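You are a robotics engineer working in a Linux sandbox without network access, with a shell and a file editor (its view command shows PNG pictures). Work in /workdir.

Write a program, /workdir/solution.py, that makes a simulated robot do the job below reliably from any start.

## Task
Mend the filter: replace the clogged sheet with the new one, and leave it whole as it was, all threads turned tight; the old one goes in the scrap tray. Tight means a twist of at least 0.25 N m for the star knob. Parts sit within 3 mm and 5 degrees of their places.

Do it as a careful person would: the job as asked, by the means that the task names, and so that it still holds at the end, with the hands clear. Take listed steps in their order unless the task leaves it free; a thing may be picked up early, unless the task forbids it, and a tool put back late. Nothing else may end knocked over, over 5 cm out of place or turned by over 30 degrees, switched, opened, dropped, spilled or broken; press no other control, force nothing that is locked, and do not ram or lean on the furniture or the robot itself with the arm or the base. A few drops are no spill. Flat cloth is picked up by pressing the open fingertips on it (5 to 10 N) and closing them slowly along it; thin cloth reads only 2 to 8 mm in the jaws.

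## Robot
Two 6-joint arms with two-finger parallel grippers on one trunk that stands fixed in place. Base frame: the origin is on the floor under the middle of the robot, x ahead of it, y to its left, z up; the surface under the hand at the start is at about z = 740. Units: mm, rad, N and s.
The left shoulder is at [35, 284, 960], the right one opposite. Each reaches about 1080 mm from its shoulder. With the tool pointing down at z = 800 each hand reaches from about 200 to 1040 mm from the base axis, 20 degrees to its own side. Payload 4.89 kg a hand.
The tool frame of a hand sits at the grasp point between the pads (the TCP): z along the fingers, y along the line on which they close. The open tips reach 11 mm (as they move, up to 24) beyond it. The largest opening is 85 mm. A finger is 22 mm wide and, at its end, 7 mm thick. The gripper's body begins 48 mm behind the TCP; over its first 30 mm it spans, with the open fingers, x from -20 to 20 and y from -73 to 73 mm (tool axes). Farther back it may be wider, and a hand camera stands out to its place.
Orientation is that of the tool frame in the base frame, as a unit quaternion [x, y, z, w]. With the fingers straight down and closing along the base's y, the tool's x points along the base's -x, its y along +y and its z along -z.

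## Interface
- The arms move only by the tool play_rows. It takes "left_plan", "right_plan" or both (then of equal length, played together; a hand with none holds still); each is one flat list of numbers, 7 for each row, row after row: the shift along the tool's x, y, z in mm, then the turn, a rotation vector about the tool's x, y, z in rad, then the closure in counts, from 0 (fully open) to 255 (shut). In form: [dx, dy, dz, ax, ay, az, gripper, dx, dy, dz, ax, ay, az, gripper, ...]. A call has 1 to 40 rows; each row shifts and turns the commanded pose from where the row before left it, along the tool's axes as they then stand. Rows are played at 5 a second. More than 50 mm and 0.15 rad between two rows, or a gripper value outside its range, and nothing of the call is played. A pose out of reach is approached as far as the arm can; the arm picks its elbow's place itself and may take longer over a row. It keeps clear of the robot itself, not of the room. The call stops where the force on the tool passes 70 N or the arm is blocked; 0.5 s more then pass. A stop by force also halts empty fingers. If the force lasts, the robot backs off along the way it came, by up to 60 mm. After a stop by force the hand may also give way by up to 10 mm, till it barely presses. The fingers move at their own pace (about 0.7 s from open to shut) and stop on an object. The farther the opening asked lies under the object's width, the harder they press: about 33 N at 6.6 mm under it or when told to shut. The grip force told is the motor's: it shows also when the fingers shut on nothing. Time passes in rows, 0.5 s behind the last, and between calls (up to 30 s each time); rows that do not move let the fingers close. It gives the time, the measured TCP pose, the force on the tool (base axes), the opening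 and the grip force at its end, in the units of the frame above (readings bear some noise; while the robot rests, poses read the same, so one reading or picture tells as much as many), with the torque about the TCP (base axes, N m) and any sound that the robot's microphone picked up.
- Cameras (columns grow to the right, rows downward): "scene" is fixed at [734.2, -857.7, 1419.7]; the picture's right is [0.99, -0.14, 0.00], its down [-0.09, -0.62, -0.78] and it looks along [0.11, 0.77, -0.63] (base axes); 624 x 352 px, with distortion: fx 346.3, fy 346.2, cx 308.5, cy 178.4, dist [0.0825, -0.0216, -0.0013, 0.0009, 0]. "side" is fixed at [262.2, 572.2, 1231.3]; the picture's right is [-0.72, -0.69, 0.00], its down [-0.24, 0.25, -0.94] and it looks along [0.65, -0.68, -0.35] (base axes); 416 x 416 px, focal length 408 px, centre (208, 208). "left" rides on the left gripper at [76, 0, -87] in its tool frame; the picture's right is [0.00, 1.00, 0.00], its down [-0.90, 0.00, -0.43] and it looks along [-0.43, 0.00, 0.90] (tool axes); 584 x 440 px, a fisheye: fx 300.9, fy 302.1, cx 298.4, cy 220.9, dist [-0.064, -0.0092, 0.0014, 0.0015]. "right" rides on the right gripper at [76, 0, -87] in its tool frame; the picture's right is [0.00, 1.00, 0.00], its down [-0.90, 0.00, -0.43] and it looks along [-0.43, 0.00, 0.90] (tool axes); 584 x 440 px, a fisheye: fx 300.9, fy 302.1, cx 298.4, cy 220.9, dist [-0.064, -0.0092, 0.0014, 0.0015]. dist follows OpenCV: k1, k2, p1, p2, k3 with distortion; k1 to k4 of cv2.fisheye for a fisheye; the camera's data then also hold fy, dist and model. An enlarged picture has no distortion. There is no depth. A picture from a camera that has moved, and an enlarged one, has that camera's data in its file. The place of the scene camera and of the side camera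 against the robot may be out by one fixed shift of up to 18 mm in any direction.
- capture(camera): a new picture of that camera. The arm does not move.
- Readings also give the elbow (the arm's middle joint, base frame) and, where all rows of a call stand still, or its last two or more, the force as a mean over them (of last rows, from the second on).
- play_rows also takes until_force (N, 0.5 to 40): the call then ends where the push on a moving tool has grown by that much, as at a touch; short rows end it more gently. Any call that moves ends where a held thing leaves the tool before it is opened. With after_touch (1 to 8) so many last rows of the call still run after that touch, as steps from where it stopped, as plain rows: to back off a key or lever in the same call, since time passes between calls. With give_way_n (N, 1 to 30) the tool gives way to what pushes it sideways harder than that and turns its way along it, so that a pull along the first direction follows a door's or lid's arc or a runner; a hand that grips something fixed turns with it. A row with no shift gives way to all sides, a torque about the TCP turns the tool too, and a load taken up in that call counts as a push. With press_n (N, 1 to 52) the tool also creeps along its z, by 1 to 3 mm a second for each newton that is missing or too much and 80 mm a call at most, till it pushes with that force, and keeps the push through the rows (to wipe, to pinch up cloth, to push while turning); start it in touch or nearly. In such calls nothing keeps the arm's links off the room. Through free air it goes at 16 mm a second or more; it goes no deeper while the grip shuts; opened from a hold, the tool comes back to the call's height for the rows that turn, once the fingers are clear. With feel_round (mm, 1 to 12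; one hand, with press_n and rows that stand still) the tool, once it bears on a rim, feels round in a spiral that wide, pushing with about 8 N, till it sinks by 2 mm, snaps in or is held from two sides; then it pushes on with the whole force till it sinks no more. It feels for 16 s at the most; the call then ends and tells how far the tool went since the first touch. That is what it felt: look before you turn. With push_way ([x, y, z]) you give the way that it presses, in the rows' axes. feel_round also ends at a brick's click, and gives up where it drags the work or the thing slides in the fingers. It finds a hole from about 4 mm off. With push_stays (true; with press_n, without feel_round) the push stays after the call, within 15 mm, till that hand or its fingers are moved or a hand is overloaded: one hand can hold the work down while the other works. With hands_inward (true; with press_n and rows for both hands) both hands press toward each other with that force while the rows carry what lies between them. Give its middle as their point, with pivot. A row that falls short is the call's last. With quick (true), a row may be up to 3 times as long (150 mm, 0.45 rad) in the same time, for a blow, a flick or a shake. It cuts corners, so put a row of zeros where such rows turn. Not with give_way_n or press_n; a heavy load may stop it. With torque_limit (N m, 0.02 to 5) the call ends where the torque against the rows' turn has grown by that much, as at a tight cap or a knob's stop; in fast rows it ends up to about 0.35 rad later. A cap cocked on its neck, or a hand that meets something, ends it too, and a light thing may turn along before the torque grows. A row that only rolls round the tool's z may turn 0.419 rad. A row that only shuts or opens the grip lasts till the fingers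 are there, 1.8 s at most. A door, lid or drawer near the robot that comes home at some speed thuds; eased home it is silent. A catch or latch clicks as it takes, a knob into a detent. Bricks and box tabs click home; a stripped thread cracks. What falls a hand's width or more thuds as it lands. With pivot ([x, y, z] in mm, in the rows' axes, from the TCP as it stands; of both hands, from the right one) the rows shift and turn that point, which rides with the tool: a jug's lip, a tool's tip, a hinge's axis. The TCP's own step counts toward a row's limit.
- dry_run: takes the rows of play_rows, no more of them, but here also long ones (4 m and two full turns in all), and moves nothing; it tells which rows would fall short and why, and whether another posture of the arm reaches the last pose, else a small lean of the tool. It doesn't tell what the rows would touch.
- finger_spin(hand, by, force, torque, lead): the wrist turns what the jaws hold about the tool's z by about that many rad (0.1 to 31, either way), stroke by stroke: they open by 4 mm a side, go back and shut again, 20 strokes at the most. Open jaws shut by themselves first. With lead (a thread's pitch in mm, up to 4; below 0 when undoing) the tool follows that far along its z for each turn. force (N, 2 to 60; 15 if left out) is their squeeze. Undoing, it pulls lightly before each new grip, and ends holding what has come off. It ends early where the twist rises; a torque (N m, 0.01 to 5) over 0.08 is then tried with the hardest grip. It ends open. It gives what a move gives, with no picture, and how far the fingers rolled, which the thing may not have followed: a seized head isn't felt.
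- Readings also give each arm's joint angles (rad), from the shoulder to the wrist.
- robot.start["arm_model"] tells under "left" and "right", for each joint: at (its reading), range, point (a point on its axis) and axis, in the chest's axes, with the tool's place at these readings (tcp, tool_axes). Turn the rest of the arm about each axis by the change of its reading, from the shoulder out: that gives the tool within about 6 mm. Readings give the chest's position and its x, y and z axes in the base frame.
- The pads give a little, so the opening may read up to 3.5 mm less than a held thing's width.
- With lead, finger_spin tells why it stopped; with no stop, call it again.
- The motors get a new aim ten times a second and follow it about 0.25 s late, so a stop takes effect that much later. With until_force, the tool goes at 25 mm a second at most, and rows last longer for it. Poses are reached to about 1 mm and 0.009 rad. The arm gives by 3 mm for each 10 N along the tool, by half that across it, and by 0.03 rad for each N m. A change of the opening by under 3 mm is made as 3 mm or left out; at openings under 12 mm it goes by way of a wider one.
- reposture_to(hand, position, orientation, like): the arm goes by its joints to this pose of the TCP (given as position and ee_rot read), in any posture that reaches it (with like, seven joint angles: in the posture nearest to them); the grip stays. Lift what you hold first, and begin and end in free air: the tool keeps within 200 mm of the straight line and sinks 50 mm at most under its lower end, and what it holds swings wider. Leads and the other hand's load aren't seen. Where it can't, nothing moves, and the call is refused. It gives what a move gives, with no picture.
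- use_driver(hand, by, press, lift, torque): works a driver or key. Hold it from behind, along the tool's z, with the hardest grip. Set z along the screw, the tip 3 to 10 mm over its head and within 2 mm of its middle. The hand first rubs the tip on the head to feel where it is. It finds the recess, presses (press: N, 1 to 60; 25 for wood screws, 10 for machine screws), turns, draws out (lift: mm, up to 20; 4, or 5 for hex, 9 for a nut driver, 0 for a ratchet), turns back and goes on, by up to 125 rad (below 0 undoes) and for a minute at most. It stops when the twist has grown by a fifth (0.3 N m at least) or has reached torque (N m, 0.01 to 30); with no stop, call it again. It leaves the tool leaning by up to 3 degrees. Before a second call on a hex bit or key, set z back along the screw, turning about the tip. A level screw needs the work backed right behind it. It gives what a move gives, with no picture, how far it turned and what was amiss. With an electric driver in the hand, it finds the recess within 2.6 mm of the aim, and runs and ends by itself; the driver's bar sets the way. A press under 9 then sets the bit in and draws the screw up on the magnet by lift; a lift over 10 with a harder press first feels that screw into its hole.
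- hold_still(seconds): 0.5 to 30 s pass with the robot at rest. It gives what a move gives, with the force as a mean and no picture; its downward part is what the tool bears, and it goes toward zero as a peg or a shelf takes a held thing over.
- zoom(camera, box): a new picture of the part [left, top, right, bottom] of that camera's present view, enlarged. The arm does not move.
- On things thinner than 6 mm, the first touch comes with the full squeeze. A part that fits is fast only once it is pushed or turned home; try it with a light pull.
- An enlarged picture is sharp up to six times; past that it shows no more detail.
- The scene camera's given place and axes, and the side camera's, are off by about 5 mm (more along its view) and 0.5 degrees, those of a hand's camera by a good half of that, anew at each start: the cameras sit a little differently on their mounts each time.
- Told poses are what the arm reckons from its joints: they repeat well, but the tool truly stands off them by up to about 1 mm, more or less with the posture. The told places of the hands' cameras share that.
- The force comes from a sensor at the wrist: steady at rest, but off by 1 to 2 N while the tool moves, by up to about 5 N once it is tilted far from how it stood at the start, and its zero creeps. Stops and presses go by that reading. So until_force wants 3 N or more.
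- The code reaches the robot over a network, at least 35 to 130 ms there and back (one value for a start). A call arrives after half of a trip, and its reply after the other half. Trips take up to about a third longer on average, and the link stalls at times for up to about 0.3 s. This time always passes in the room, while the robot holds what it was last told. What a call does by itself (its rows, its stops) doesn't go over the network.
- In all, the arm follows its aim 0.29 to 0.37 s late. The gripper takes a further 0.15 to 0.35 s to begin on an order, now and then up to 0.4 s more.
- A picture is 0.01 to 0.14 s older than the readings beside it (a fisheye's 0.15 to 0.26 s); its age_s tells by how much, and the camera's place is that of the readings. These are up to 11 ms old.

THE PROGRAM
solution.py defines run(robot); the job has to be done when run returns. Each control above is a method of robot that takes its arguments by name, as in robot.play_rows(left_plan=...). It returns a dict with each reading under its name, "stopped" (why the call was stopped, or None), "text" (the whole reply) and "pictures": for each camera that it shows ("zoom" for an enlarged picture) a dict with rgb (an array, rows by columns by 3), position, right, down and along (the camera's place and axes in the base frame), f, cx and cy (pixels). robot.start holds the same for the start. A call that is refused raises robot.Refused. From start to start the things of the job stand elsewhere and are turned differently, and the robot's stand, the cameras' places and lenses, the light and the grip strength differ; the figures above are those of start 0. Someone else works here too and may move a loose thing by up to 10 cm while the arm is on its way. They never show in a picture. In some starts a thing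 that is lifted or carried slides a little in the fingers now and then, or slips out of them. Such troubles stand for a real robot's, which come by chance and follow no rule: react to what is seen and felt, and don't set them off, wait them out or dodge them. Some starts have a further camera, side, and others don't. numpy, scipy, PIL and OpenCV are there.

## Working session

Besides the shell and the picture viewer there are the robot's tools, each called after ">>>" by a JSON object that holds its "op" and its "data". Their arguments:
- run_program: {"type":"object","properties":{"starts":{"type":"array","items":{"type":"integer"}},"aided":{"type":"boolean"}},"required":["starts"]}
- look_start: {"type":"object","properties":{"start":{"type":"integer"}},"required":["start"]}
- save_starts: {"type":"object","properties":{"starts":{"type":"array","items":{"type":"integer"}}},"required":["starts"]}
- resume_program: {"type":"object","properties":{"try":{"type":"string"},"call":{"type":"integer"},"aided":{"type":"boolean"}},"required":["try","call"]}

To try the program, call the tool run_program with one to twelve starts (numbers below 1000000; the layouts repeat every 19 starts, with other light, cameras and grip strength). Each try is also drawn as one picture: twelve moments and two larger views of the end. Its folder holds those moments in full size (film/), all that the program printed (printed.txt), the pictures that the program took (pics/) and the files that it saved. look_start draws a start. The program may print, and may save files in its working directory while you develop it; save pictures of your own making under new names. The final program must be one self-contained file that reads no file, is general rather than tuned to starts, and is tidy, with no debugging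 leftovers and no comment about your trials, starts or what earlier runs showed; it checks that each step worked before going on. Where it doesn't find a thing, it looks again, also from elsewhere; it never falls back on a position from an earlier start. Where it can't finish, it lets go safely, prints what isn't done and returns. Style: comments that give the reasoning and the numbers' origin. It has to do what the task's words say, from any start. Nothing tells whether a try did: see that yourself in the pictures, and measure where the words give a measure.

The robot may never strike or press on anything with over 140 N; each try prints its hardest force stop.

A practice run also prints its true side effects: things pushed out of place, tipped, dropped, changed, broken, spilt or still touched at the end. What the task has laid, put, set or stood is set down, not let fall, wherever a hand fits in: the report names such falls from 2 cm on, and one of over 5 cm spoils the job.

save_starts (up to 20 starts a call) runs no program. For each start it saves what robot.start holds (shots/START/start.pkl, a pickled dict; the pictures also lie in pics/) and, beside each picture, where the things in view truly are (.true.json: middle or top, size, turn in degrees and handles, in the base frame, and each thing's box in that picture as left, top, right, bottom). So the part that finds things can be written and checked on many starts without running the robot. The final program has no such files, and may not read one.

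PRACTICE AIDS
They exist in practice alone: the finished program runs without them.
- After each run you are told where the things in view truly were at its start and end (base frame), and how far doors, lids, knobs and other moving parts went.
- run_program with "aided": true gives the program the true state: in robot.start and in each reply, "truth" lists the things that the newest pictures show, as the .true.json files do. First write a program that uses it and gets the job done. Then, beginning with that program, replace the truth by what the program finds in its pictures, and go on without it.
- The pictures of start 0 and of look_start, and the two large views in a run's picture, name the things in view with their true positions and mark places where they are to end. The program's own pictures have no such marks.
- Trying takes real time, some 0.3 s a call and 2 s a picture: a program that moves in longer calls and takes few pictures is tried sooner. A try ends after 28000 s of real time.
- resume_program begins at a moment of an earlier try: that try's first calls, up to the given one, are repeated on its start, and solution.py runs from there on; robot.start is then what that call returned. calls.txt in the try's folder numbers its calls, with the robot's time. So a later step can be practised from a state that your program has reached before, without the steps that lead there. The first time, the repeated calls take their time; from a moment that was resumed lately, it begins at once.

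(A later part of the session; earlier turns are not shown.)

```bash
cd /workdir/dev; sed -n 430,760p p3_job.py; cat p9_debug.py t_knob.py
```

```text
        raise Mishap(f'the {part.name} could not be put down')

    def park(self, part):
        self.put_aside(self.take(part, [part.spot])[0])

    def tray_places(self):
        middle = at_height(levelled(self.tray.pose), self.level(TRAY_FLOOR))
        return [middle @ level(0, 0, 0, k * np.pi / 2) for k in range(4)]

    def is_scrapped(self):
        """Looks whether the old sheet lies flat in the middle of the tray, which has 30 mm to spare on each side."""
        self.look_from(self.nearest_arm(self.tray.pose), hand_down(*self.tray.pose[:2, 3], self.level(CROSS)))
        arm = self.nearest_arm(self.tray.pose)
        if not self.see(arm, self.tray):
            self.find(self.tray)
        if not self.see(arm, self.old):
            self.find(self.old)
        return apart(self.old.pose, self.tray_places()[0]) < 12 and tilt_of(self.old.pose) < 0.05

    def scrap(self):
        arm, goal = self.take(self.old, self.tray_places())
        for _ in range(3):
            self.carry(arm, goal)
            if not self.see(arm, self.tray):
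                break
            goal = min(self.tray_places(), key=lambda T: norm(turn_between(T, goal)))
            if self.set_down(arm, goal):
                break
        if arm.load:
            self.tray.lost = True
            raise Mishap('the old sheet does not go into the tray')
        if not self.is_scrapped():
            raise Mishap('the old sheet does not lie in the tray')

    # ---- stacking onto the studs

    def is_seated(self, part):
        return apart(part.pose, self.filter @ part.seat) < 3 and tilt_of(part.pose) < 0.03

    def align(self, arm, goal):
        """Moves the load to the goal till the readings put both its holes within 0.3 mm."""
        holes = np.array([[0, STUD_Y, 0], [0, -STUD_Y, 0]])
        for _ in range(5):
            arm.go(goal @ inv(arm.hold))
            if norm((apply(arm.T @ arm.hold, holes) - apply(goal, holes))[:, :2], axis=1).max() < 0.3:
                return

    def stack(self, part):
        if self.is_seated(part):
            return
        arm, _ = self.take(part, [self.filter @ part.seat])
        seat = arm.filter @ part.seat
        top = arm.filter[2, 3] + STUD_TOP
        self.carry(arm, seat)
        for x, y in ((0, 0), (0, 0), (0.8, 0), (-0.8, 0), (0, 0.8), (0, -0.8), (0, 0)):
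            self.check_hold(arm)
            self.align(arm, moved(at_height(seat, top + 3), [x, y, 0]))
            # A pinched sheet pivots under 3 N, too little to feel, so the picture has to tell
            # whether the studs came through: if so, the part has come down with the hand.
            arm.feel(top - 5 - arm.load_height(), 5, 1.2)
            self.check_hold(arm)
            if arm.load_height() < top - 3:
                arm.feel(seat[2, 3] + 4 - arm.load_height(), 10, 3)
                arm.feel(seat[2, 3] - 1.5 - arm.load_height(), 4, 1.5)
                self.check_hold(arm)
                if arm.load_height() < seat[2, 3] + 3:
                    break
            self.lift(arm)
        else:
            raise Mishap(f'the {part.name} does not go onto the studs')
        self.release(arm)
        part.pose = seat
        part.lost = not self.see(arm, part)
        if part.lost or not self.is_seated(part):
            raise Mishap(f'the {part.name} does not lie in its place')

    # ---- the knobs

    def other(self, knob):
        return self.knobs[knob.side < 0]

    def arm_for(self, knob):
        return self.nearest_arm(self.filter @ knob.seat)

    def measure_rise(self, knob):
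        """Sees how a knob on its stud is turned, and feels how far it stands over its seat."""
        arm = self.arm_for(knob)
        seat = arm.filter @ knob.seat
        knob.pose = moved(seat, UP * knob.rise)
        self.hover(arm, knob.pose, arm.rolled(seat @ knob.grip.poses[0], 0), 80)
        if not self.see(arm, knob, (10,)):
            knob.on_stud, knob.lost = False, True
            raise Mishap(f'the {knob.name} is not on its stud')
        knob.rise = self.feel_top(arm, moved(seat, UP * KNOB_TOP), 22) - KNOB_TOP - seat[2, 3]
        knob.pose = level(*seat[:2, 3], seat[2, 3] + knob.rise, yaw_of(knob.pose))

    def grasp_on_stud(self, knob, roll):
        """Takes a knob on its stud, with the wrist as near to `roll` as its lobes allow."""
        arm = self.arm_for(knob)
        grips = [T for T in (knob.pose @ grip for grip in knob.grip.poses) if abs(arm.roll_at(T)) < MAX_ROLL]
        self.grasp(arm, knob, min(grips, key=lambda T: abs(arm.roll_at(T) - roll)))
        return arm

    def regrip(self, arm, by, z):
        """Opens the jaws, rolls back by whole lobes and takes the knob again, with the TCP at z."""
        knob, arm.load = arm.load, None
        arm.jaws(knob.grip.opening)
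        arm.roll(by, arm.T[2, 3] - z)
        arm.jaws(knob.grip.closing)
        if not knob.grip.least < arm.width < knob.grip.most:
            arm.jaws(knob.grip.opening)
            raise Mishap(f'the jaws missed the {knob.name}')
        arm.load = knob

    def take_off(self, knob):
        """Turns a knob till it comes off its stud, and puts it aside."""
        if not knob.on_stud:
            return self.park(knob)
        self.measure_rise(knob)
        arm = self.grasp_on_stud(knob, 2.4)
        z = arm.T[2, 3]
        for _ in range(16):
            by = -MAX_ROLL - arm.roll_at()
            lead = by / (2 * np.pi) * PITCH
            z, knob.rise = z - lead, min(knob.rise - lead, THREAD)
            arm.roll(by, arm.T[2, 3] - z)
            # A light pull tells whether the thread still holds.
            if not arm.feel(12, 6, 3):
                knob.on_stud = False
                self.lift(arm)
                return self.put_aside(arm)
            self.regrip(arm, STROKE, z)
        raise Mishap(f'the {knob.name} does not come off')

    def set_on_stud(self, knob):
        """Stands a knob on its stud, onto which it sinks by 4 mm before the thread begins."""
        arm, _ = self.take(knob, [self.filter @ knob.seat])
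        stud = arm.rolled(arm.filter @ knob.seat @ inv(arm.hold), arm.roll_at()) @ arm.hold
        self.carry(arm, stud)
        for _ in range(2):
            arm.go(at_height(stud, arm.filter[2, 3] + STUD_TOP + 8) @ inv(arm.hold))
        arm.feel(-30, 6, 1.5)
        arm.rest()
        if abs(arm.load_height() - stud[2, 3] - THREAD) > 2:
            # It has slid in the fingers, or stands on the stud's rim. On the stud it cannot go sideways.
            arm.play([np.zeros(6)] * 2, press_n=6, feel_round=5)
            if not all(arm.shift(np.array([x, 0, 0]), 1, until_force=6) for x in (4, -6)):
                raise Mishap(f'the {knob.name} does not go onto its stud')
        knob.on_stud, knob.rise = True, THREAD
        self.release(arm)

    def screw_down(self, knob):
        """Turns a knob that is on its stud till it is tight."""
        arm = self.grasp_on_stud(knob, -2.4)
        seated = arm.T[2, 3] - knob.rise
        to_catch = 2.5 * np.pi if knob.rise > THREAD - 2 else 0
        for _ in range(16):
            roll = arm.roll_at()
            by = MAX_ROLL - roll
            lead = np.clip(knob.rise, 0, by / (2 * np.pi) * PITCH)
            if to_catch > 0:
                # Pressed lightly, the thread catches within a turn.
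                stopped = arm.roll(by, press_n=4, torque_limit=0.2)
            else:
                # Near the seat the rows are slow, to stop in time.
                stopped = arm.roll(by, lead, 0.41 if knob.rise - lead > 1.2 else 0.14, torque_limit=0.2)
            to_catch -= arm.roll_at() - roll
            knob.rise -= lead * (arm.roll_at() - roll) / by
            if stopped and self.tighten(arm, seated + knob.rise):
                return self.release(arm)
            self.regrip(arm, -np.pi / 3 * int((arm.roll_at() + MAX_ROLL) / (np.pi / 3)), seated + knob.rise)
        raise Mishap(f'the {knob.name} does not get tight')

    def tighten(self, arm, z):
        """Turns on in small steps till the twist is 0.5 N m, twice what is asked, and tells whether the knob
        got tight. Single readings scatter by 0.15 N m, so four are averaged. Weak jaws ride over the lobes
        before that, and then a lesser twist has to do."""
        if arm.roll_at() > MAX_ROLL - 0.9:
            self.regrip(arm, -np.pi, z)
        twists, most = [0, 0, 0], 0
        for _ in range(28):
            arm.roll(0.03)
            twists.append(arm.twist)
            most = max(most, np.mean(twists[-4:]))
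            if most > 0.5:
                break
        return most > 0.36

    def put_on(self, knob):
        if not knob.on_stud:
            self.set_on_stud(knob)
        self.measure_rise(knob)
        self.screw_down(knob)

    def make_sure(self, knob):
        """Drawing one side of the plate down may ease the other, so each knob is tried once more.
        Its height shows that it bears on the plate, and that no layer is missing."""
        self.measure_rise(knob)
        if abs(knob.rise) > 2:
            raise Trouble(f'the {knob.name} is {knob.rise:.0f} mm off its seat')
        arm = self.grasp_on_stud(knob, 0)
        tight = self.tighten(arm, arm.T[2, 3])
        self.release(arm)
        if not tight:
            self.put_on(knob)

    # ---- a knob that has fallen

    def find_knob(self, knob):
        """Finds where and how a knob lies. A picture does not tell on what, so its height is felt."""
        mistaken = []
        for view, near, reach in self.searches(knob):
            for place in mistaken:
                view.hide(place, 28)
            on_plate = self.filter @ pose(UP * PLATE_TOP)
            score, T, shape = best_of([match_knob(view, near, reach), match_knob(view, on_plate, 85)])
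            arm = self.nearest_arm(T)
            above = arm.rolled(hand_down(*T[:3, 3]), 0)
            if score < 0.25 or arm.posture(above)[0] > MAX_STRETCH:
                continue
            self.hover(arm, T, above, 165)
            score, seen, shape = match_knob(self.look_for(knob, arm.look()), T, 40)
            if score > 0.38:
                height = 41.5 if shape == 'knob on its side' else KNOB_TOP
                knob.pose, knob.shape = seen, shape
                knob.pose = at_height(seen, self.feel_top(arm, moved(seen, UP * height), 35) - height)
                return
            mistaken.append(apply(T, UP * 20))

    def retrieve(self, knob):
        """Finds a knob and stands it up. That takes a leaning hand, and so room: it is done on the screen's spot,
        which is free whenever knobs are handled, with the knob so laid that the hand leans out to its own side."""
        bench = self.screen.spot @ level(0, 0, 0, knob.side * 1.7)
        self.find_knob(knob)
        for _ in range(5):
            if knob.shape == 'knob':
                knob.on_stud = apart(knob.pose, self.filter @ knob.seat @ pose(UP * THREAD / 2)) < 7
                knob.lost, knob.rise = False, THREAD
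                return
            arm, grip, _ = self.approach(knob, [bench])
            ready = apart(knob.pose, bench) < 30 and norm(turn_between(knob.pose, bench)) < 0.35
            tips, next_shape, next_pose = TIPPINGS[knob.shape]
            if ready:
                # The camera stands out, so the hand leans only 30 degrees that way, and the rest the other way.
                grip = hand_down(*tips, lean=np.pi / 6) @ pose([0, 0, -TIP])
            self.pick_up(arm, knob, grip)
            if ready:
                knob.shape, arm.hold = next_shape, arm.hold @ next_pose
            if not self.set_down(arm, bench):
                break
        raise Mishap(f'the {knob.name} could not be stood up')

    # ---- mishaps

    def lower_and_open(self, arm):
        part = arm.load
        arm.feel(self.level(TABLE) - arm.load_height() - 5, 4)
        self.release(arm)
        part.lost = not part.on_stud

    def let_go(self, arm):
        """Frees and raises a hand after a mishap. A load is put aside, or else lowered where it is."""
        part = arm.load
        with suppress(Mishap, Trouble):
            if arm.holds() and not part.lost and not part.on_stud:
                self.lift(arm)
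                self.put_aside(arm)
        with suppress(Mishap):
            if arm.holds():
                self.lower_and_open(arm)
        with suppress(Mishap):
            if arm.load:
                part.pose, part.lost, part.on_stud, arm.load = arm.T @ arm.hold, True, False, None
                arm.jaws(part.grip.opening)
            if arm.T[2, 3] < self.level(CROSS) - 25:
                arm.feel(self.level(CROSS) - 25 - arm.T[2, 3], 10)

    def insist(self, step, *what):
        """Does a step, and tries it anew after a mishap, once all that was lost is found."""
        for _ in range(8):
            try:
                for part in (self.old, self.new, self.frame, self.screen, self.plate, self.tray, *self.knobs):
                    if part.lost:
                        (self.retrieve if part.side else self.find)(part)
                return step(*what)
            except Mishap as mishap:
                print('Mishap:', mishap)
                for arm in self.arms:
                    self.let_go(arm)
        raise Trouble('it went wrong time after time')

    # ---- the whole

    def check_scrap(self):
        if not self.is_scrapped():
            self.scrap()

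    def plan(self):
        """The steps in their order, each as its words, a method and what that is given."""
        off, on = (self.plate, self.screen, self.frame), (self.new, self.frame, self.screen, self.plate)
        return [('find the filter', self.find_filter),
                *((f'calibrate the {arm.name} hand', self.calibrate, arm) for arm in self.arms),
                ('find the tray and the new sheet', self.lay_out),
                *((f'take off the {knob.name}', self.take_off, knob) for knob in self.knobs),
                *((f'take off the {part.name}', self.park, part) for part in off),
                ('lay the old sheet in the tray', self.scrap),
                *((f'put on the {part.name}', self.stack, part) for part in on),
                *((f'screw on the {knob.name}', self.put_on, knob) for knob in self.knobs),
                *((f'check the {knob.name}', self.make_sure, knob) for knob in self.knobs),
                ('check the tray', self.check_scrap)]

    def withdraw(self):
        for arm in self.arms:
            self.let_go(arm)
            with suppress(Mishap):
                self.retire(arm)


def run(robot):
    job = Job(robot)
    steps = job.plan()
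    try:
        while steps:
            job.insist(*steps[0][1:])
            del steps[0]
        print('Done: the new sheet is in, both knobs are tight, and the old sheet lies in the tray.')
    except Trouble as trouble:
        print(f'Stopped, as {trouble}. Not done:', '; '.join(step[0] for step in steps))
    job.withdraw()

# ================= development logging (not part of the final program)
import traceback as _tb, pickle as _pk, sys as _sys
np.set_printoptions(suppress=True, linewidth=220, precision=2)
_LOG = []; _TRUTH = {}; _NAMES = {'old sheet': 'clogged sheet', 'frame': 'filter frame', 'screen': 'hop screen', 'plate': 'pressure plate', 'knob': 'star knob', 'tray': 'scrap tray', 'filter': 'filter frame'}
_HALF = {'old sheet': 2, 'new sheet': 2, 'frame': 7, 'screen': 2, 'plate': 32.5, 'knob': 16.5, 'tray': 15, 'filter': 11}
def _log(*a): _LOG.append(' '.join(str(x) for x in a))
def _ps(T): return 'None' if T is None else '(%.1f %.1f %.1f y%.1f t%.3f)' % (*T[:3, 3], np.degrees(yaw_of(T)), tilt_of(T))
def _tr(shape): return [(t['centre'], t['yaw'] + 90, t['tilt']) for t in _TRUTH.get(_NAMES.get(shape, shape), [])]
class _Robot:
    def __init__(s, r): s.r = r; s.start = r.start; s.Refused = r.Refused; s.n = 0; s.arm = 'right'
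    def __getattr__(s, name):
        def call(**k):
            r = getattr(s.r, name)(**k); s.n += 1
            seen = {}
            for t in r.get('truth', []):
                if 'centre' in t: seen.setdefault(t['name'], []).append(t)
            for n, ts in seen.items():
                if [(t['centre'], t['yaw'], t['tilt']) for t in ts] != [(t['centre'], t['yaw'], t['tilt']) for t in _TRUTH.get(n, [])] and name != 'capture': _log('          ~', n, [(t['centre'], t['yaw'] + 90, t['tilt']) for t in ts])
            _TRUTH.update(seen)
            if name == 'capture': _log('  #%d capture %s' % (s.n, k['camera'])); return r
            plan = None
            for h in ('left', 'right'):
                if h + '_plan' in k: s.arm = h; plan = np.reshape(k[h + '_plan'], (-1, 7))
            h = s.arm; extra = [l[:150] for l in r['text'].split('\n') if l and not l.startswith(('left', 'right', 'chest', 'time_s', 'stopped'))]
            _log('  #%d %.0fs %s' % (s.n, r['time_s'], h[0]), 'still' if plan is None else '%dr %s g%d' % (len(plan), plan[:, :6].sum(0), plan[-1, 6]), *['%s=%s' % (a[:7], b) for a, b in k.items() if 'plan' not in a and a != 'seconds'],
                 '>', r[h + '_position'], 'q', r[h + '_joint angles'][6], 'F', r.get(h + '_mean force', r[h + '_ft_force']), 'M', r[h + '_ft_torque'][2], 'w', r[h + '_width'], r[h + '_gripper_force'], ('STOP ' + r['stopped'][8:110]) if r['stopped'] else '', extra or '')
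            return r
        return call
def _wrap_fn(name, show):
    f = globals()[name]
    def g(*a, **k):
        out = f(*a, **k); _log('   ', name, show(a, out)); return out
    globals()[name] = g
_s0 = search
_wrap_fn('search', lambda a, o: '%s r%d %s %.2f' % (a[1], a[3], _ps(o[1]), o[0]))
_wrap_fn('match_knob', lambda a, o: '%s %s %.2f truth %s' % (o[2], _ps(o[1]), o[0], _tr('knob')))
_df = detect_fallen
def detect_fallen(*a):
    n = len(_LOG); out = _df(*a); del _LOG[n:]; _log('    detect_fallen', a[1], _ps(out), '' if out is None else apply(out, UP * _HALF.get(a[1], 0)), _tr(a[1])); return out
_wrap_fn('fit', lambda a, o: '%s %s share %.2f n%d  centre %s truth %s' % (a[1], _ps(o[0]), o[1], len(o[2]), apply(o[0], UP * _HALF.get(a[1], 0)), _tr(a[1])))
_VIEWS = []
_look = Arm.look
def look(self):
    v = _look(self); _VIEWS.append((self.robot.n, self.name, v.camera, self.T, {k: list(t) for k, t in _TRUTH.items()})); return v
Arm.look = look
def _wrap_m(name):
    f = getattr(Job, name)
    def g(self, *a, **k):
        _log('==', name, *[getattr(x, 'name', '') for x in a])
        try: out = f(self, *a, **k)
        except (Mishap, Trouble) as e: _log('!!', name, repr(e)); raise
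        if name == 'calibrate': _log('   filter', _ps(a[0].filter), 'yaw mrad %.1f' % (1e3 * yaw_of(a[0].filter)), 'mount', a[0].mount[:3, 3], _tr('filter'))
        if name == 'reserve_spot': _log('   spot', a[0].name, _ps(a[0].spot))
        if name == 'check_hold': _log('   hold', a[0].load.name, a[0].hold[:3, 3], Rotation.from_matrix(a[0].hold[:3, :3] @ turn([0, np.pi, 0])).as_euler('xyz') * 100)
        if name == 'tighten': _log('   ->', name, out)
        if name == 'measure_rise': _log('   -> rise', a[0].rise)
        if name == 'map_table': cv2.imwrite('free.png', np.uint8(self.free[::-1, ::-1]) * 255)
        return out
    setattr(Job, name, g)
for _n in [n for n in vars(Job) if not n.startswith('_') and n not in ('level', 'choose', 'use', 'insist', 'retire', 'overviews', 'nearest_arm', 'settled', 'arm_for', 'tray_places', 'is_seated', 'hover', 'approach', 'see', 'look_for', 'other', 'searches', 'plan', 'finger_room') and callable(getattr(Job, n))]: _wrap_m(_n)
import os as _os
_INJECT = None
def _inject(job, arm, where, goal=None):
    part = arm.load; key = (part.name, where)
    _COUNT[key] = _COUNT.get(key, 0) + 1
    if not _INJECT or _DROPS.get(part.name, 0) >= 1 or not _INJECT(part, where, _COUNT[key], _RNG): return
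    _DROPS[part.name] = _DROPS.get(part.name, 0) + 1
    if where == 'lift': arm.feel(_RNG.uniform(0.3, 1) * max(5, job.level(CARRY) - arm.load_height()), 18)
    else:
        way = (at_height(goal, arm.load_height()) @ inv(arm.hold) - arm.T)[:3, 3]
        if norm(way) < 30: _DROPS[part.name] -= 1; return
        arm.shift(way * _RNG.uniform(0.1, 0.95))
    _log('** injected drop', part.name, where, _ps(arm.T @ arm.hold))
    c = arm.closure; arm.load = None; arm.jaws(arm.width + 5); arm.rest(); arm.load = part; arm.closure = c; arm.play([np.zeros(6)])
_COUNT = {}; _DROPS = {}
_lift, _carry = Job.lift, Job.carry
Job.lift = lambda s, arm: (_inject(s, arm, 'lift'), _lift(s, arm))[1]
Job.carry = lambda s, arm, goal: (_inject(s, arm, 'carry', goal), _carry(s, arm, goal))[1]
_run = run
def run(robot):
    global _RNG; _RNG = np.random.default_rng(int(abs(robot.start['left_position'][0] * 1000 + robot.start['right_position'][1] * 77)))
    try: _run(_Robot(robot))
    except Exception: _log(_tb.format_exc()); print(_tb.format_exc()[-600:])
    finally: _pk.dump(_VIEWS, open('views.pkl', 'wb')); open('log.txt', 'w').write('\n'.join(_LOG) + '\n')
# ---- test harness: drops a knob again and again
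def _drop_test(job, knob, count, places):
    for k in range(count):
        try:
            def go():
                arm, _ = job.take(knob, [knob.spot])
                stud = arm.rolled(arm.filter @ knob.seat @ inv(arm.hold), 0) @ arm.hold
                job.carry(arm, stud)
                way = (knob.spot - stud)[:3, 3] * [1, 1, 0]; way = arm.T[:3, :3].T @ way / norm(way)
                d = _RNG.uniform(5, 60); rows = [d % 35] + [35] * int(d // 35); n = len(rows) - 1; rows += [35, 35]
                _log('** injected drop', k, d)
                arm.read(arm.robot.play_rows(**{arm.name + '_plan': [float(v) for i, r in enumerate(rows) for v in (*(way * r), 0, 0, 0, 100 if i >= n else 255)]}))
                arm.rest(); arm.rest()
                try: arm.play([np.zeros(6)])
                except Mishap: pass
                _FELL.append(_tr('knob')[knob.side<0] if len(_tr('knob'))>1 else _tr('knob')); job.let_go(arm)
            job.insist(go)
            pass
            job.insist(job.park, knob)
            job.look_from(job.arm_for(knob), hand_down(*knob.pose[:2,3], 950)); print(k, 'fell', _FELL[-1], 'parked', _tr('knob')[knob.side<0] if len(_tr('knob'))>1 else _tr('knob'))
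        except Trouble as t:
            print(k, 'TROUBLE', t, _tr('knob')); return
_plan = Job.plan
def _p(job):
    knob = job.knobs[int(_RNG.integers(2))]
    return _plan(job)[:4] + [('off', job.take_off, knob), ('test', lambda: _drop_test(job, knob, _N, None))]
Job.plan = _p
_FELL=[]
def _PLACES(k, s):
    u=_RNG.uniform
    return [(u(-60,-50), s*u(25,60), 93, 0), (u(-5,5)-4, s*(68+u(-3,3)), 90, 0) if _RNG.random()<.5 else (u(-30,0), s*u(84,90), 93, 0), (u(-30,30), s*u(210,280), 93, 0), (-150, s*u(60,100), 25, -1.25)][k]
_N=5
```

```bash
cd /workdir/dev; cat p1_vision.py
```

```text
# ---------------------------------------------------------------- shapes

def oblong(half_x, half_y, corner=0.0, x=0.0, y=0.0, facets=6):
    """An anticlockwise outline with round corners; a circle if they meet."""
    points = []
    for k, signs in enumerate([(1, 1), (-1, 1), (-1, -1), (1, -1)]):
        angles = (k + np.linspace(0, 1, facets + 1)) * np.pi / 2
        middle = np.array([half_x - corner, half_y - corner]) * signs + [x, y]
        points += list(middle + corner * np.c_[np.cos(angles), np.sin(angles)])
    return np.array(points)


class Face:
    """A level face of a part: an outline less its holes, from low to high."""

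    def __init__(self, colour, low, high, outlines, holes=()):
        self.colour, self.low, self.high = colour, low, high
        self.outlines, self.holes = list(outlines), list(holes)
        points, normals = [], []
        for loop in self.outlines + [hole[::-1] for hole in self.holes]:
            sides = np.roll(loop, -1, axis=0) - loop
            lengths = norm(sides, axis=1)
            ends = np.cumsum(lengths)
            for along in np.arange(1.3, ends[-1], min(3.0, ends[-1] / 24)):
                k = np.searchsorted(ends, along)
                way = sides[k] / lengths[k]
                points.append([*(loop[k] + way * (along - ends[k] + lengths[k])), high])
                normals.append([way[1], -way[0], 0.0])
        self.points, self.normals = np.array(points), np.array(normals)

    def stencil(self, yaw, pitch):
        """The face drawn from above, turned by yaw, at pitch mm a pixel."""
        half = int((np.hypot(*self.points[:, :2].T).max() + 8) / pitch)
        drawing = np.zeros((2 * half + 1,) * 2, np.uint8)
        for loops, value in ((self.outlines, 255), (self.holes, 0)):
            for loop in loops:
                corners = (loop @ turn(UP * yaw)[:2, :2].T / pitch + half)[:, ::-1]
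                cv2.fillPoly(drawing, [np.int32(np.round(corners * 16))], value, shift=4)
        return cv2.GaussianBlur(drawing / np.float32(255), (0, 0), 0.8)


# All sizes were measured in the hand cameras' pictures. A part's frame lies in the
# middle of its underside, x along the tabs and y along the line of the two studs.
STUD_Y = 68.0
BODY = oblong(55, 85, 14, facets=3)
HOLES = [oblong(6, 6, 6, y=side * STUD_Y) for side in (1, -1)]
TABBED = np.vstack([[[83, -15], [83, 15], [55, 15]], BODY[:8],
                    [[-55, 15], [-83, 15], [-83, -15], [-55, -15]], BODY[8:], [[55, -15]]])
TABS = [oblong(14, 15, x=side * 69) for side in (1, -1)]
WINDOWS = [oblong(42, 21.25, y=side * 28.25) for side in (1, -1)]
GROOVES = [oblong(1.5, 50, x=x) for x in range(-36, 37, 8)]
ROUND = np.linspace(0, 2 * np.pi, 72, endpoint=False)
STAR = (19.3 + 1.2 * np.cos(6 * ROUND))[:, None] * np.c_[np.cos(ROUND), np.sin(ROUND)]
HUB = oblong(11, 11, 11)

SHAPES = {
    'base': [Face('blue', -12, 0, [BODY]), Face(None, 0, 0, GROOVES)],
    'old sheet': [Face('brown', 0, 4, [TABBED], HOLES)],
    'new sheet': [Face('white', 0, 4, [TABBED], HOLES)],
    'frame': [Face('blue', 0, 14, [BODY], HOLES + WINDOWS)],
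    'screen': [Face('yellow', 0, 4, [TABBED], HOLES + [oblong(44, 50)])],
    'plate': [Face('steel', 0, 9, [BODY], HOLES)],
    'knob': [Face('black', 19, 33, [STAR])],
    # A fallen knob shows its brass hub. On its side it rests on its head's rim, or aslant on head and hub;
    # x then runs from the middle of the head to the hub.
    'knob on its head': [Face('black', 0, 17, [STAR], [HUB]), Face('brown', 17, 33, [HUB], [HUB / 2])],
    'knob on its side': [Face('black', 0, 24, [oblong(9, 20, 3)]), Face('brown', 20, 23, [oblong(8, 11, x=17)])],
    'knob aslant': [Face('black', 0, 25, [oblong(17, 20, 13)]), Face('brown', 12, 17, [oblong(5, 11, 3, x=22)])],
    'tray': [Face('red', 0, 30, [oblong(115, 115, 12)])],
    # The shut filter, in the frame of its base's top.
    'filter': [Face('steel', 22, 31, [BODY]), Face('yellow', 18, 22, TABS),
               Face('black', 50, 64, [oblong(19.3, 19.3, 19.3, y=side * STUD_Y) for side in (1, -1)])],
}
KNOB_SHAPES = [shape for shape in SHAPES if shape.startswith('knob')]
KNOB_DOUBT = [4, 4, 0.3, 0.003, 0.003, 0.2]    # a knob is too small for a picture to tell its height or tilt


# ---------------------------------------------------------------- pictures

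def ramp(value, none, full):
    return np.clip((value - none) / (full - none), 0, 1)


def band(value, low, high, blur):
    return ramp(value, low - blur, low) * ramp(value, high + blur, high)


class View:
    """One picture of a hand's fisheye camera, taken from the pose `camera`."""

    def __init__(self, picture, camera):
        self.lens, self.camera = picture, camera
        rgb = cv2.GaussianBlur(np.float32(picture['rgb']), (0, 0), 0.6)
        # Exposure and cast vary, so colours are told against the grey of the table,
        # which is most of what is neither coloured, dark nor blinding.
        high, low = rgb.max(axis=2), rgb.min(axis=2)
        grey = np.median(rgb[(low > 0.72 * high) & (low > 70) & (high < 245)], axis=0)
        self.light = np.float32(rgb / grey)
        hue, strength, bright = cv2.split(cv2.cvtColor(self.light, cv2.COLOR_RGB2HSV))
        red, green, blue = cv2.split(cv2.GaussianBlur(self.light, (0, 0), 1.2))
        coloured, plain = ramp(strength, 0.25, 0.45), ramp(strength, 0.3, 0.18)
        self.dark = ramp(strength, 0.5, 0.3) * ramp(bright, 0.68, 0.5)
        # The table, in light or shadow, is a little greener than the steel and the knobs.
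        purple = ((red + blue) / 2 - green) / (green + 0.05)
        self.colours = {
            'yellow': coloured * band(hue, 41, 60, 5), 'brown': coloured * band(hue, 22, 36, 5),
            'red': coloured * band((hue + 180) % 360, 170, 193, 6), 'blue': coloured * band(hue, 200, 240, 15),
            'white': plain * ramp(bright, 1.03, 1.22), 'black': self.dark * ramp(purple, 0, 0.018),
            'steel': plain * ramp(purple, 0.008, 0.03) * ramp(bright, 0.35, 0.5)}
        # Bare table is grey and has no sharp edges, though it may lie in a shadow.
        self.bare = (strength < 0.2) & (bright > 0.3) & (bright < 1.45) & (np.hypot(*np.gradient(green)) < 0.032)
        # The fingers are the dark shapes that come in from the lower border,
        # and the fisheye's circle ends about 300 px from its middle.
        rows, columns = np.indices(bright.shape)
        _, blobs = cv2.connectedComponents(np.uint8((bright < 0.42) & (high - low < 25) & (rows > 240)))
        fingers = np.isin(blobs, blobs[-3]) & (blobs > 0)
        fingers = cv2.dilate(np.uint8(fingers), np.ones((7, 7), np.uint8))
        self.clear = np.float32((fingers == 0) & (np.hypot(columns - picture['cx'], rows - picture['cy']) < 290))

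    def project(self, points, camera=None):
        camera = self.camera if camera is None else camera
        x, y, z = np.moveaxis((points - camera[:3, 3]) @ camera[:3, :3], -1, 0)
        off = np.hypot(x, y) + 1e-9
        angle = np.minimum(np.arctan2(off, z), 1.5)
        scale = angle * np.polyval([*self.lens['dist'][::-1], 1], angle ** 2) / off
        return np.stack([x * scale * self.lens['f'] + self.lens['cx'],
                         y * scale * self.lens['fy'] + self.lens['cy']], axis=-1)

    def hide(self, middle, radius):
        """Leaves out of account the part of the picture that a ball would cover."""
        size = self.lens['f'] * radius / norm(middle - self.camera[:3, 3])
        cv2.circle(self.clear, [int(v) for v in self.project(middle)], int(size), 0, -1)

    @staticmethod
    def sample(image, pixels):
        return cv2.remap(np.float32(image), np.float32(pixels), None, cv2.INTER_LINEAR)

    def plan(self, T, steps):
        """The pixels of a square grid in the xy plane of T: sampling them gives a view from above."""
        x, y = np.meshgrid(steps, steps, indexing='ij')
        return self.project(apply(T, np.stack([x, y, 0 * x], axis=-1)))


def edge_field(image):
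    """The edges of an image as two planes that hold twice their direction, so that
    an edge matches whichever of its sides is brighter. Strong edges count no more than clear ones."""
    image = np.atleast_3d(image)
    a, b = np.gradient(image, axis=(0, 1))
    weight = (a * a + b * b).sum(axis=2) + 0.001 * image.shape[2]
    return [np.float32(part.sum(axis=2) / weight) for part in (a * a - b * b, 2 * a * b)]


def search(view, shape, near, reach, yaws, pitch=2.5):
    """Slides and turns the shape in the plane of the pose `near`, up to reach from it. Gives how well
    its colours and edges match the picture at best (1 is perfect), and the pose at which they do."""
    count = int((reach + 130) / pitch)
    steps = np.arange(-count, count + 1) * pitch
    faces, planes = [face for face in SHAPES[shape] if face.colour], []
    for face in faces:
        pixels = view.plan(near @ pose(UP * face.high), steps)
        clear = cv2.erode(view.sample(view.clear, pixels), None)
        colour = 2 * view.sample(view.colours[face.colour], pixels) - 1
        edges = edge_field(cv2.GaussianBlur(view.sample(view.light, pixels), (0, 0), 0.7))
        planes.append([plane * clear for plane in (colour, *edges)])
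    allowed = np.hypot(*np.meshgrid(steps, steps)) <= reach
    found = []
    for yaw in yaws:
        score = 0
        for face, plane in zip(faces, planes):
            inside = face.stencil(yaw, pitch)
            around = cv2.dilate(inside, np.ones((7, 7), np.uint8)) - inside
            edges = edge_field(inside * 0.3)
            kernels = [(inside / inside.sum() - around / around.sum()) / 2]
            kernels += [part / np.hypot(*edges).sum() for part in edges]
            score = score + sum(cv2.filter2D(p, -1, k) for p, k in zip(plane, kernels)) / (2 * len(faces))
        i, j = np.unravel_index(np.argmax(np.where(allowed, score, -1)), score.shape)
        found.append((score[i, j], near @ level(steps[i], steps[j], 0, yaw)))
    return best_of(found)


def match_edges(view, faces, T, span):
    """Looks for each point of the faces' outlines across its edge, within span pixels of
    where the pose T puts it. Gives rows of: the point (3), the pixel found (2), the edge's
    normal in the picture (2); and how many points were in view."""
    rows, in_view = [], 0
    eye = apply(inv(T), view.camera[:3, 3])
    steps = np.arange(-span - 3, span + 3.1, 0.5)
    for face in faces:
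        points, feet = face.points, face.points - UP * (face.high - face.low)
        wall_shows = np.sum((eye - points) * face.normals, axis=1) > 0
        along = np.cross(UP, face.normals)
        pixels = view.project(apply(T, points))
        tangents = view.project(apply(T, points + along * 0.1)) - pixels
        tangents /= norm(tangents, axis=1)[:, None] + 1e-12
        normals = tangents[:, ::-1] * [-1, 1]
        # Of a wall that shows only as a thin strip, the foot is the edge that stands out.
        foot_pixels = view.project(apply(T, feet))
        strip = np.abs(np.sum((foot_pixels - pixels) * normals, axis=1))
        thin = wall_shows & ((strip < 4) | (face.high - face.low < 5)) & (face.colour != 'steel')
        points, pixels = np.where(thin[:, None], feet, points), np.where(thin[:, None], foot_pixels, pixels)
        line = pixels[:, None] + steps[:, None] * normals[:, None]
        profile = sum(view.sample(view.light, line + k * tangents[:, None]) for k in (-1, 0, 1)) / 3
        change = norm(profile[:, 2:] - profile[:, :-2], axis=2)[:, 4:-4]
        merit = np.sqrt(change) * np.exp(-0.5 * (steps[5:-5] / span) ** 2)
        if face.colour not in (None, 'steel'):
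            own = view.sample(view.colours[face.colour], line)
            merit *= 0.3 + np.where((thin | ~wall_shows)[:, None], np.maximum(own[:, :-10] - own[:, 10:], 0), own[:, :-10])
        peak = (change[:, 1:-1] >= change[:, :-2]) & (change[:, 1:-1] > change[:, 2:]) & (change[:, 1:-1] > 0.03)
        k = np.argmax(merit[:, 1:-1] * peak, axis=1)
        n = np.arange(len(k))
        before, top, after = change[n, k], change[n, k + 1], change[n, k + 2]
        offset = steps[6 + k] + 0.25 * (before - after) / np.minimum(before - 2 * top + after, -1e-9)
        found = pixels + offset[:, None] * normals
        clear = view.sample(view.clear, line)[:, len(steps) // 2 - 4:len(steps) // 2 + 5].min(axis=1) > 0.99
        if face.colour != 'black':
            clear &= view.sample(view.dark, found[:, None] - 3 * normals[:, None])[:, 0] < 0.9
        in_view += clear.sum()
        rows.append(np.c_[points, found, normals][clear & peak[n, k]])
    return np.vstack(rows), in_view


def misses(view, matches, T, camera=None):
    """How many pixels the matched edges lie from where the pose T puts them."""
    return np.sum((view.project(apply(T, matches[:, :3]), camera) - matches[:, 3:5]) * matches[:, 5:], axis=1)


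def softened(miss, scale):
    """Misses reshaped so that, squared, those far beyond scale hardly count (Cauchy)."""
    return np.sign(miss) * scale * np.sqrt(np.log1p((miss / scale) ** 2))


def fit(view, shape, guess, doubt, spans=(12, 8, 5, 3, 2)):
    """Refines a pose by the shape's edges. doubt says how far the guess may be out, in mm along and
    rad about its axes. Gives the pose, the share of the outline in view that fits, and the matches."""
    step, doubt = np.zeros(6), np.asarray(doubt, float)
    for span in spans:
        matches, in_view = match_edges(view, SHAPES[shape], nudged(guess, step * doubt), span)
        if len(matches) < 12:
            return guess, 0.0, matches
        step = least_squares(lambda s: np.r_[softened(misses(view, matches, nudged(guess, s * doubt)), span / 4), s],
                             step, method='lm', max_nfev=80).x
    T = nudged(guess, step * doubt)
    return T, np.sum(np.abs(misses(view, matches, T)) < 1.0) / max(in_view, 20), matches


def has_colour(view, shape, T):
    """The flat parts share one outline, so only the colour within tells them apart.
    Steel glints white over up to half its face."""
    face = SHAPES[shape][0]
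    inside = face.stencil(0, 2.5)
    pixels = view.plan(T @ pose(UP * face.high), (np.arange(len(inside)) - len(inside) // 2) * 2.5)
    inside *= view.sample(view.clear, pixels)
    own, white = (np.sum(view.sample(view.colours[name], pixels) * inside) / (inside.sum() + 1)
                  for name in (face.colour, 'white'))
    return own > (0.12 if face.colour == 'steel' else 0.4) and (white > 0.7) == (face.colour == 'white')


def any_yaw(shape, step=0.075):
    """Of the turns that look alike, only the one nearest to the last known is tried."""
    period = 2 * np.pi / {'knob': 6, 'knob on its head': 6, 'knob on its side': 1, 'knob aslant': 1, 'tray': 4}.get(shape, 2)
    return np.arange(-period / 2, period / 2, step)


def detect(view, shape, near, reach):
    """The shape's pose if the picture shows it in the plane of `near` and within reach, else None."""
    score, T = search(view, shape, near, reach, any_yaw(shape), 2.5 if reach < 200 else 3.5)
    if score < 0.25 or not has_colour(view, shape, T):
        return None
    T, share, _ = fit(view, shape, T, KNOB_DOUBT if shape == 'knob' else [4, 4, 4, 0.04, 0.04, 0.05])
    return T if share > 0.55 else None


def detect_fallen(view, shape, near, reach):
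    """As detect, for a part that may lie up to 90 mm over the plane of `near`, and aslant."""
    guesses = [search(view, shape, moved(near, UP * height), reach, any_yaw(shape, 0.1), 3.5) for height in range(0, 91, 15)]
    guesses = [guess for guess in guesses if has_colour(view, shape, guess[1])]
    if not guesses:
        return None
    # The best level match tells the line of sight to the part; slanting planes are tried along that line.
    rough = best_of(guesses)[1]
    sight = rough[:3, 3] - view.camera[:3, 3]
    for height, slant, bearing in product((15, 35, 55, 75), (0.3, 0.6), np.arange(8) * np.pi / 4):
        T = moved(rough, sight * (near[2, 3] + height - rough[2, 3]) / sight[2])
        T = nudged(T, [0, 0, 0, slant * np.cos(bearing), slant * np.sin(bearing), 0])
        guesses.append(search(view, shape, T, 35, np.arange(-3, 4) * 0.1, 3.5))
    guesses.sort(key=lambda guess: -guess[0])
    fits = [fit(view, shape, T, [6, 6, 12, 0.2, 0.2, 0.1]) for _, T in guesses[:8]]
    share, T = best_of([(share * has_colour(view, shape, T), T) for T, share, _ in fits])
    return T if share > 0.55 else None


def match_knob(view, near, reach):
    """The best score, pose and shape among the ways in which a knob can lie in the plane of `near`.
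    Any black blob looks somewhat like an upright knob, so that shape has to win by a margin."""
    pitch, matches = 1.5 if reach < 50 else 2.5, []
    for shape in KNOB_SHAPES:
        score, T = search(view, shape, near, reach, any_yaw(shape, pitch / 15), pitch)
        matches.append((score - 0.25 * (shape == 'knob'), T, shape.replace('aslant', 'on its side')))
    return best_of(matches)


def detect_loose_knob(view, shape, near, reach):
    """As detect, for a knob that is off its stud and so might lie otherwise than thought."""
    score, T, seen = match_knob(view, near, reach)
    if score < 0.3 or seen != shape:
        return None
    return fit(view, shape, T, KNOB_DOUBT)[0] if shape == 'knob' else T
```

```bash
cd /workdir; ls; ls -d */022* 2>/dev/null | head; d=$(ls -d */022*start8* | head -1); echo $d; ls $d; grep -n "missed\|met something\|has left" $d/log.txt | head -20
```

```text
dev
pics
runs
shots
solution.py
start0
runs/022_start1
runs/022_start10
runs/022_start3
runs/022_start4
runs/022_start6
runs/022_start8
runs/022_start8
calls.txt
film
film.png
free.png
log.txt
pics
printed.txt
solution.py
views.pkl
227:!! carry Mishap('the right knob has left the fingers')
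228:!! set_down Mishap('the right knob has left the fingers')
229:!! put_aside Mishap('the right knob has left the fingers')
230:!! take_off Mishap('the right knob has left the fingers')
471:!! grasp Mishap('the jaws missed the right knob')
472:!! pick_up Mishap('the jaws missed the right knob')
473:!! retrieve Mishap('the jaws missed the right knob')
536:!! grasp Mishap('the jaws missed the right knob')
537:!! pick_up Mishap('the jaws missed the right knob')
538:!! retrieve Mishap('the jaws missed the right knob')
602:!! grasp Mishap('the jaws missed the right knob')
603:!! pick_up Mishap('the jaws missed the right knob')
604:!! retrieve Mishap('the jaws missed the right knob')
672:!! lift Mishap('the right knob has left the fingers')
673:!! pick_up Mishap('the right knob has left the fingers')
674:!! retrieve Mishap('the right knob has left the fingers')
818:!! grasp Mishap('the jaws missed the right knob')
819:!! pick_up Mishap('the jaws missed the right knob')
820:!! retrieve Mishap('the jaws missed the right knob')
883:!! grasp Mishap('the jaws missed the right knob')
```

```bash
cd /workdir; sed -n 420,474p runs/022_start8/log.txt | cut -c1-230
```

```text
          ~ star knob [([860.0, 118.0, 833.0], 0.0, 0), ([820.0, -97.0, 859.0], 191.0, 180)]
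  #210 364s r 18r [  0.    0.  -88.1   0.    0.    0. ] g255 until_f=18 > [819.9, -97.1, 886.6] q -0.991 F [-0.2, 0.0, 0.1] M 0.0 w 21.1 33.0  
== check_hold right
   hold right knob [ 0.   0.  43.7] [  0.     0.   104.72]
== set_down right 
== carry right 
          ~ star knob [([860.0, 118.0, 833.0], 0.0, 0), ([688.0, 51.0, 859.0], 204.0, 180)]
  #211 366s r 6r [-110.8   162.99    0.27    0.      0.     -0.23] g255 > [688.1, 50.7, 886.4] q -0.993 F [1.0, -0.5, -0.5] M 0.03 w 21.1 32.6  
          ~ star knob [([860.0, 118.0, 833.0], 0.0, 0), ([689.0, 50.0, 859.0], 83.0, 180)]
  #212 368s r 8r [0.   0.   0.   0.   0.   2.11] g255 > [688.4, 50.7, 886.1] q 1.126 F [0.3, -0.3, -0.9] M 0.01 w 21.1 32.4  
          ~ star knob [([860.0, 118.0, 833.0], 0.0, 0), ([688.0, 49.0, 860.0], 83.0, 180)]
  #213 369s r 1r [-0.21 -0.58 -0.44 -0.01  0.   -0.  ] g255 > [687.4, 50.1, 887.2] q 1.122 F [-0.1, 0.3, -0.8] M 0.0 w 21.1 33.0  
== check_hold right
   hold right knob [ 0.   0.  43.7] [  0.     0.   104.72]
== carry right 
          ~ star knob [([860.0, 118.0, 833.0], 0.0, 0), ([689.0, 49.0, 859.0], 83.0, 180)]
  #214 370s r 1r [-0.64  0.5   0.08 -0.   -0.   -0.  ] g255 > [688.6, 50.2, 886.7] q 1.121 F [0.3, 0.0, -0.7] M 0.02 w 21.1 32.4  
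          ~ star knob [([860.0, 118.0, 833.0], 0.0, 0), ([689.0, 50.0, 764.0], 83.0, 180)]
  #215 375s r 20r [ 0.12 -0.24 95.2   0.    0.    0.  ] g255 until_f=5.0 > [688.9, 50.4, 791.5] q 1.121 F [0.0, 0.1, -0.5] M 0.01 w 21.1 33.2  
          ~ star knob [([860.0, 118.0, 833.0], 0.0, 0), ([690.0, 50.0, 757.0], 83.0, 180)]
  #216 376s r 15r [ 0.08 -0.15 30.    0.    0.    0.  ] g255 until_f=4 > [688.9, 50.4, 784.0] q 1.121 F [0.3, 0.0, 0.6] M 0.01 w 21.1 32.9 STOP in row 5 (right hand): the force on the tool changed by as much as was asked; the comm
  #217 377s r still > [688.9, 50.4, 784.0] q 1.121 F [0.27, -0.19, 0.46] M 0.01 w 21.1 32.9  
== release right
          ~ star knob [([860.0, 118.0, 833.0], 0.0, 0), ([690.0, 50.0, 756.0], 83.0, 180)]
  #218 379s r 1r [0. 0. 0. 0. 0. 0.] g111 > [688.9, 50.4, 784.0] q 1.121 F [0.24, -0.15, 0.34] M 0.01 w 48.3 0.1  
  #219 380s r 3r [ -0.02   0.04 -15.     0.     0.     0.  ] g111 until_f=8 > [688.8, 50.5, 798.7] q 1.121 F [0.3, 0.7, -0.3] M -0.01 w 48.3 0.2  
  #220 381s r 1r [ -0.06   0.11 -45.     0.     0.     0.  ] g111 > [688.7, 50.0, 843.7] q 1.121 F [0.8, -0.2, -0.4] M 0.01 w 48.3 0.2  
  #221 382s r 2r [ -0.19   0.39 -77.1    0.     0.     0.  ] g111 > [689.1, 50.5, 920.3] q 1.122 F [0.4, 0.3, -0.7] M -0.01 w 48.3 0.2  
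  #222 383s r 3r [ 0.    0.    0.    0.    0.   -1.05] g111 > [689.3, 50.2, 920.8] q 0.066 F [0.0, 0.7, 0.1] M -0.01 w 48.3 0.1  
  #223 384s r 1r [-35.61  -0.73   0.04   0.01   0.     0.01] g111 > [721.4, 63.9, 921.6] q 0.077 F [0.0, 0.0, -0.2] M -0.01 w 48.3 0.0  
  #224 385s r 3r [-0.68 -0.71 13.1  -0.    0.   -0.  ] g111 until_f=8 > [722.9, 62.7, 907.6] q 0.065 F [0.9, -0.3, -0.2] M 0.01 w 48.3 0.0  
  #225 386s r still > [722.9, 62.7, 907.9] q 0.065 F [0.74, -0.26, -0.15] M 0.01 w 48.3 0.0  
  #226 capture right
    search knob r20 (685.8 49.4 739.8 y-98.7 t0.000) 0.52
    search knob on its head r20 (689.0 50.5 739.8 y-98.7 t0.000) 0.61
    search knob on its side r20 (677.7 56.5 739.8 y-25.2 t0.000) 0.36
    search knob aslant r20 (678.6 51.8 739.8 y-8.1 t0.000) 0.30
    match_knob knob on its head (689.0 50.5 739.8 y-98.7 t0.000) 0.61 truth [([860.0, 118.0, 833.0], 0.0, 0), ([690.0, 50.0, 756.0], 83.0, 180)]
== pick_up right right knob 
== grasp right right knob 
  #227 389s r 1r [ -0.05   0.08 -12.9    0.     0.     0.  ] g111 > [722.9, 62.8, 920.6] q 0.065 F [1.1, -0.3, -0.4] M -0.02 w 48.3 0.1  
  #228 390s r 6r [0.   0.   0.   0.   0.   2.36] g111 > [722.9, 62.9, 920.6] q 2.429 F [-0.4, 0.2, 0.0] M 0.0 w 48.3 0.1  
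  #229 392s r 5r [  6.74 -53.12  -2.76  -0.06  -0.52  -0.24] g111 > [673.6, 85.6, 921.0] q 2.417 F [-0.4, -1.2, -0.1] M 0.03 w 48.3 0.1  
  #230 395s r 11r [33.58  8.49 40.77  0.   -0.01  0.  ] g111 until_f=8 > [683.5, 93.1, 869.0] q 2.419 F [-0.1, -0.2, 0.3] M 0.02 w 48.3 0.1  
  #231 396s r 1r [ 0.   -0.11  0.06 -0.    0.    0.  ] g111 > [683.4, 93.2, 869.1] q 2.424 F [0.1, -0.3, 0.4] M 0.01 w 48.3 0.1  
  #232 400s r 19r [ 0.53 -0.14 91.19  0.    0.    0.  ] g111 until_f=4 > [677.0, 48.0, 789.8] q 2.388 F [0.1, -0.5, 1.1] M 0.02 w 48.3 0.1  
  #233 402s r still > [676.9, 47.8, 789.9] q 2.388 F [-0.34, -0.54, 0.42] M 0.06 w 48.3 0.1  
          ~ star knob [([860.0, 118.0, 833.0], 0.0, 0), ([680.0, 61.0, 756.0], 80.0, 180)]
  #234 403s r 1r [0. 0. 0. 0. 0. 0.] g255 > [677.0, 47.7, 789.9] q 2.388 F [-0.29, -0.58, 0.35] M 0.05 w 0.0 26.7  
  #235 404s r still > [677.0, 47.7, 790.0] q 2.388 F [-0.37, -0.48, -0.42] M 0.05 w 0.0 26.6  
  #236 406s r 1r [0. 0. 0. 0. 0. 0.] g111 > [677.1, 47.7, 790.0] q 2.388 F [-0.34, -0.5, -0.46] M 0.04 w 47.7 0.0  
!! grasp Mishap('the jaws missed the right knob')
!! pick_up Mishap('the jaws missed the right knob')
!! retrieve Mishap('the jaws missed the right knob')
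== let_go right
```

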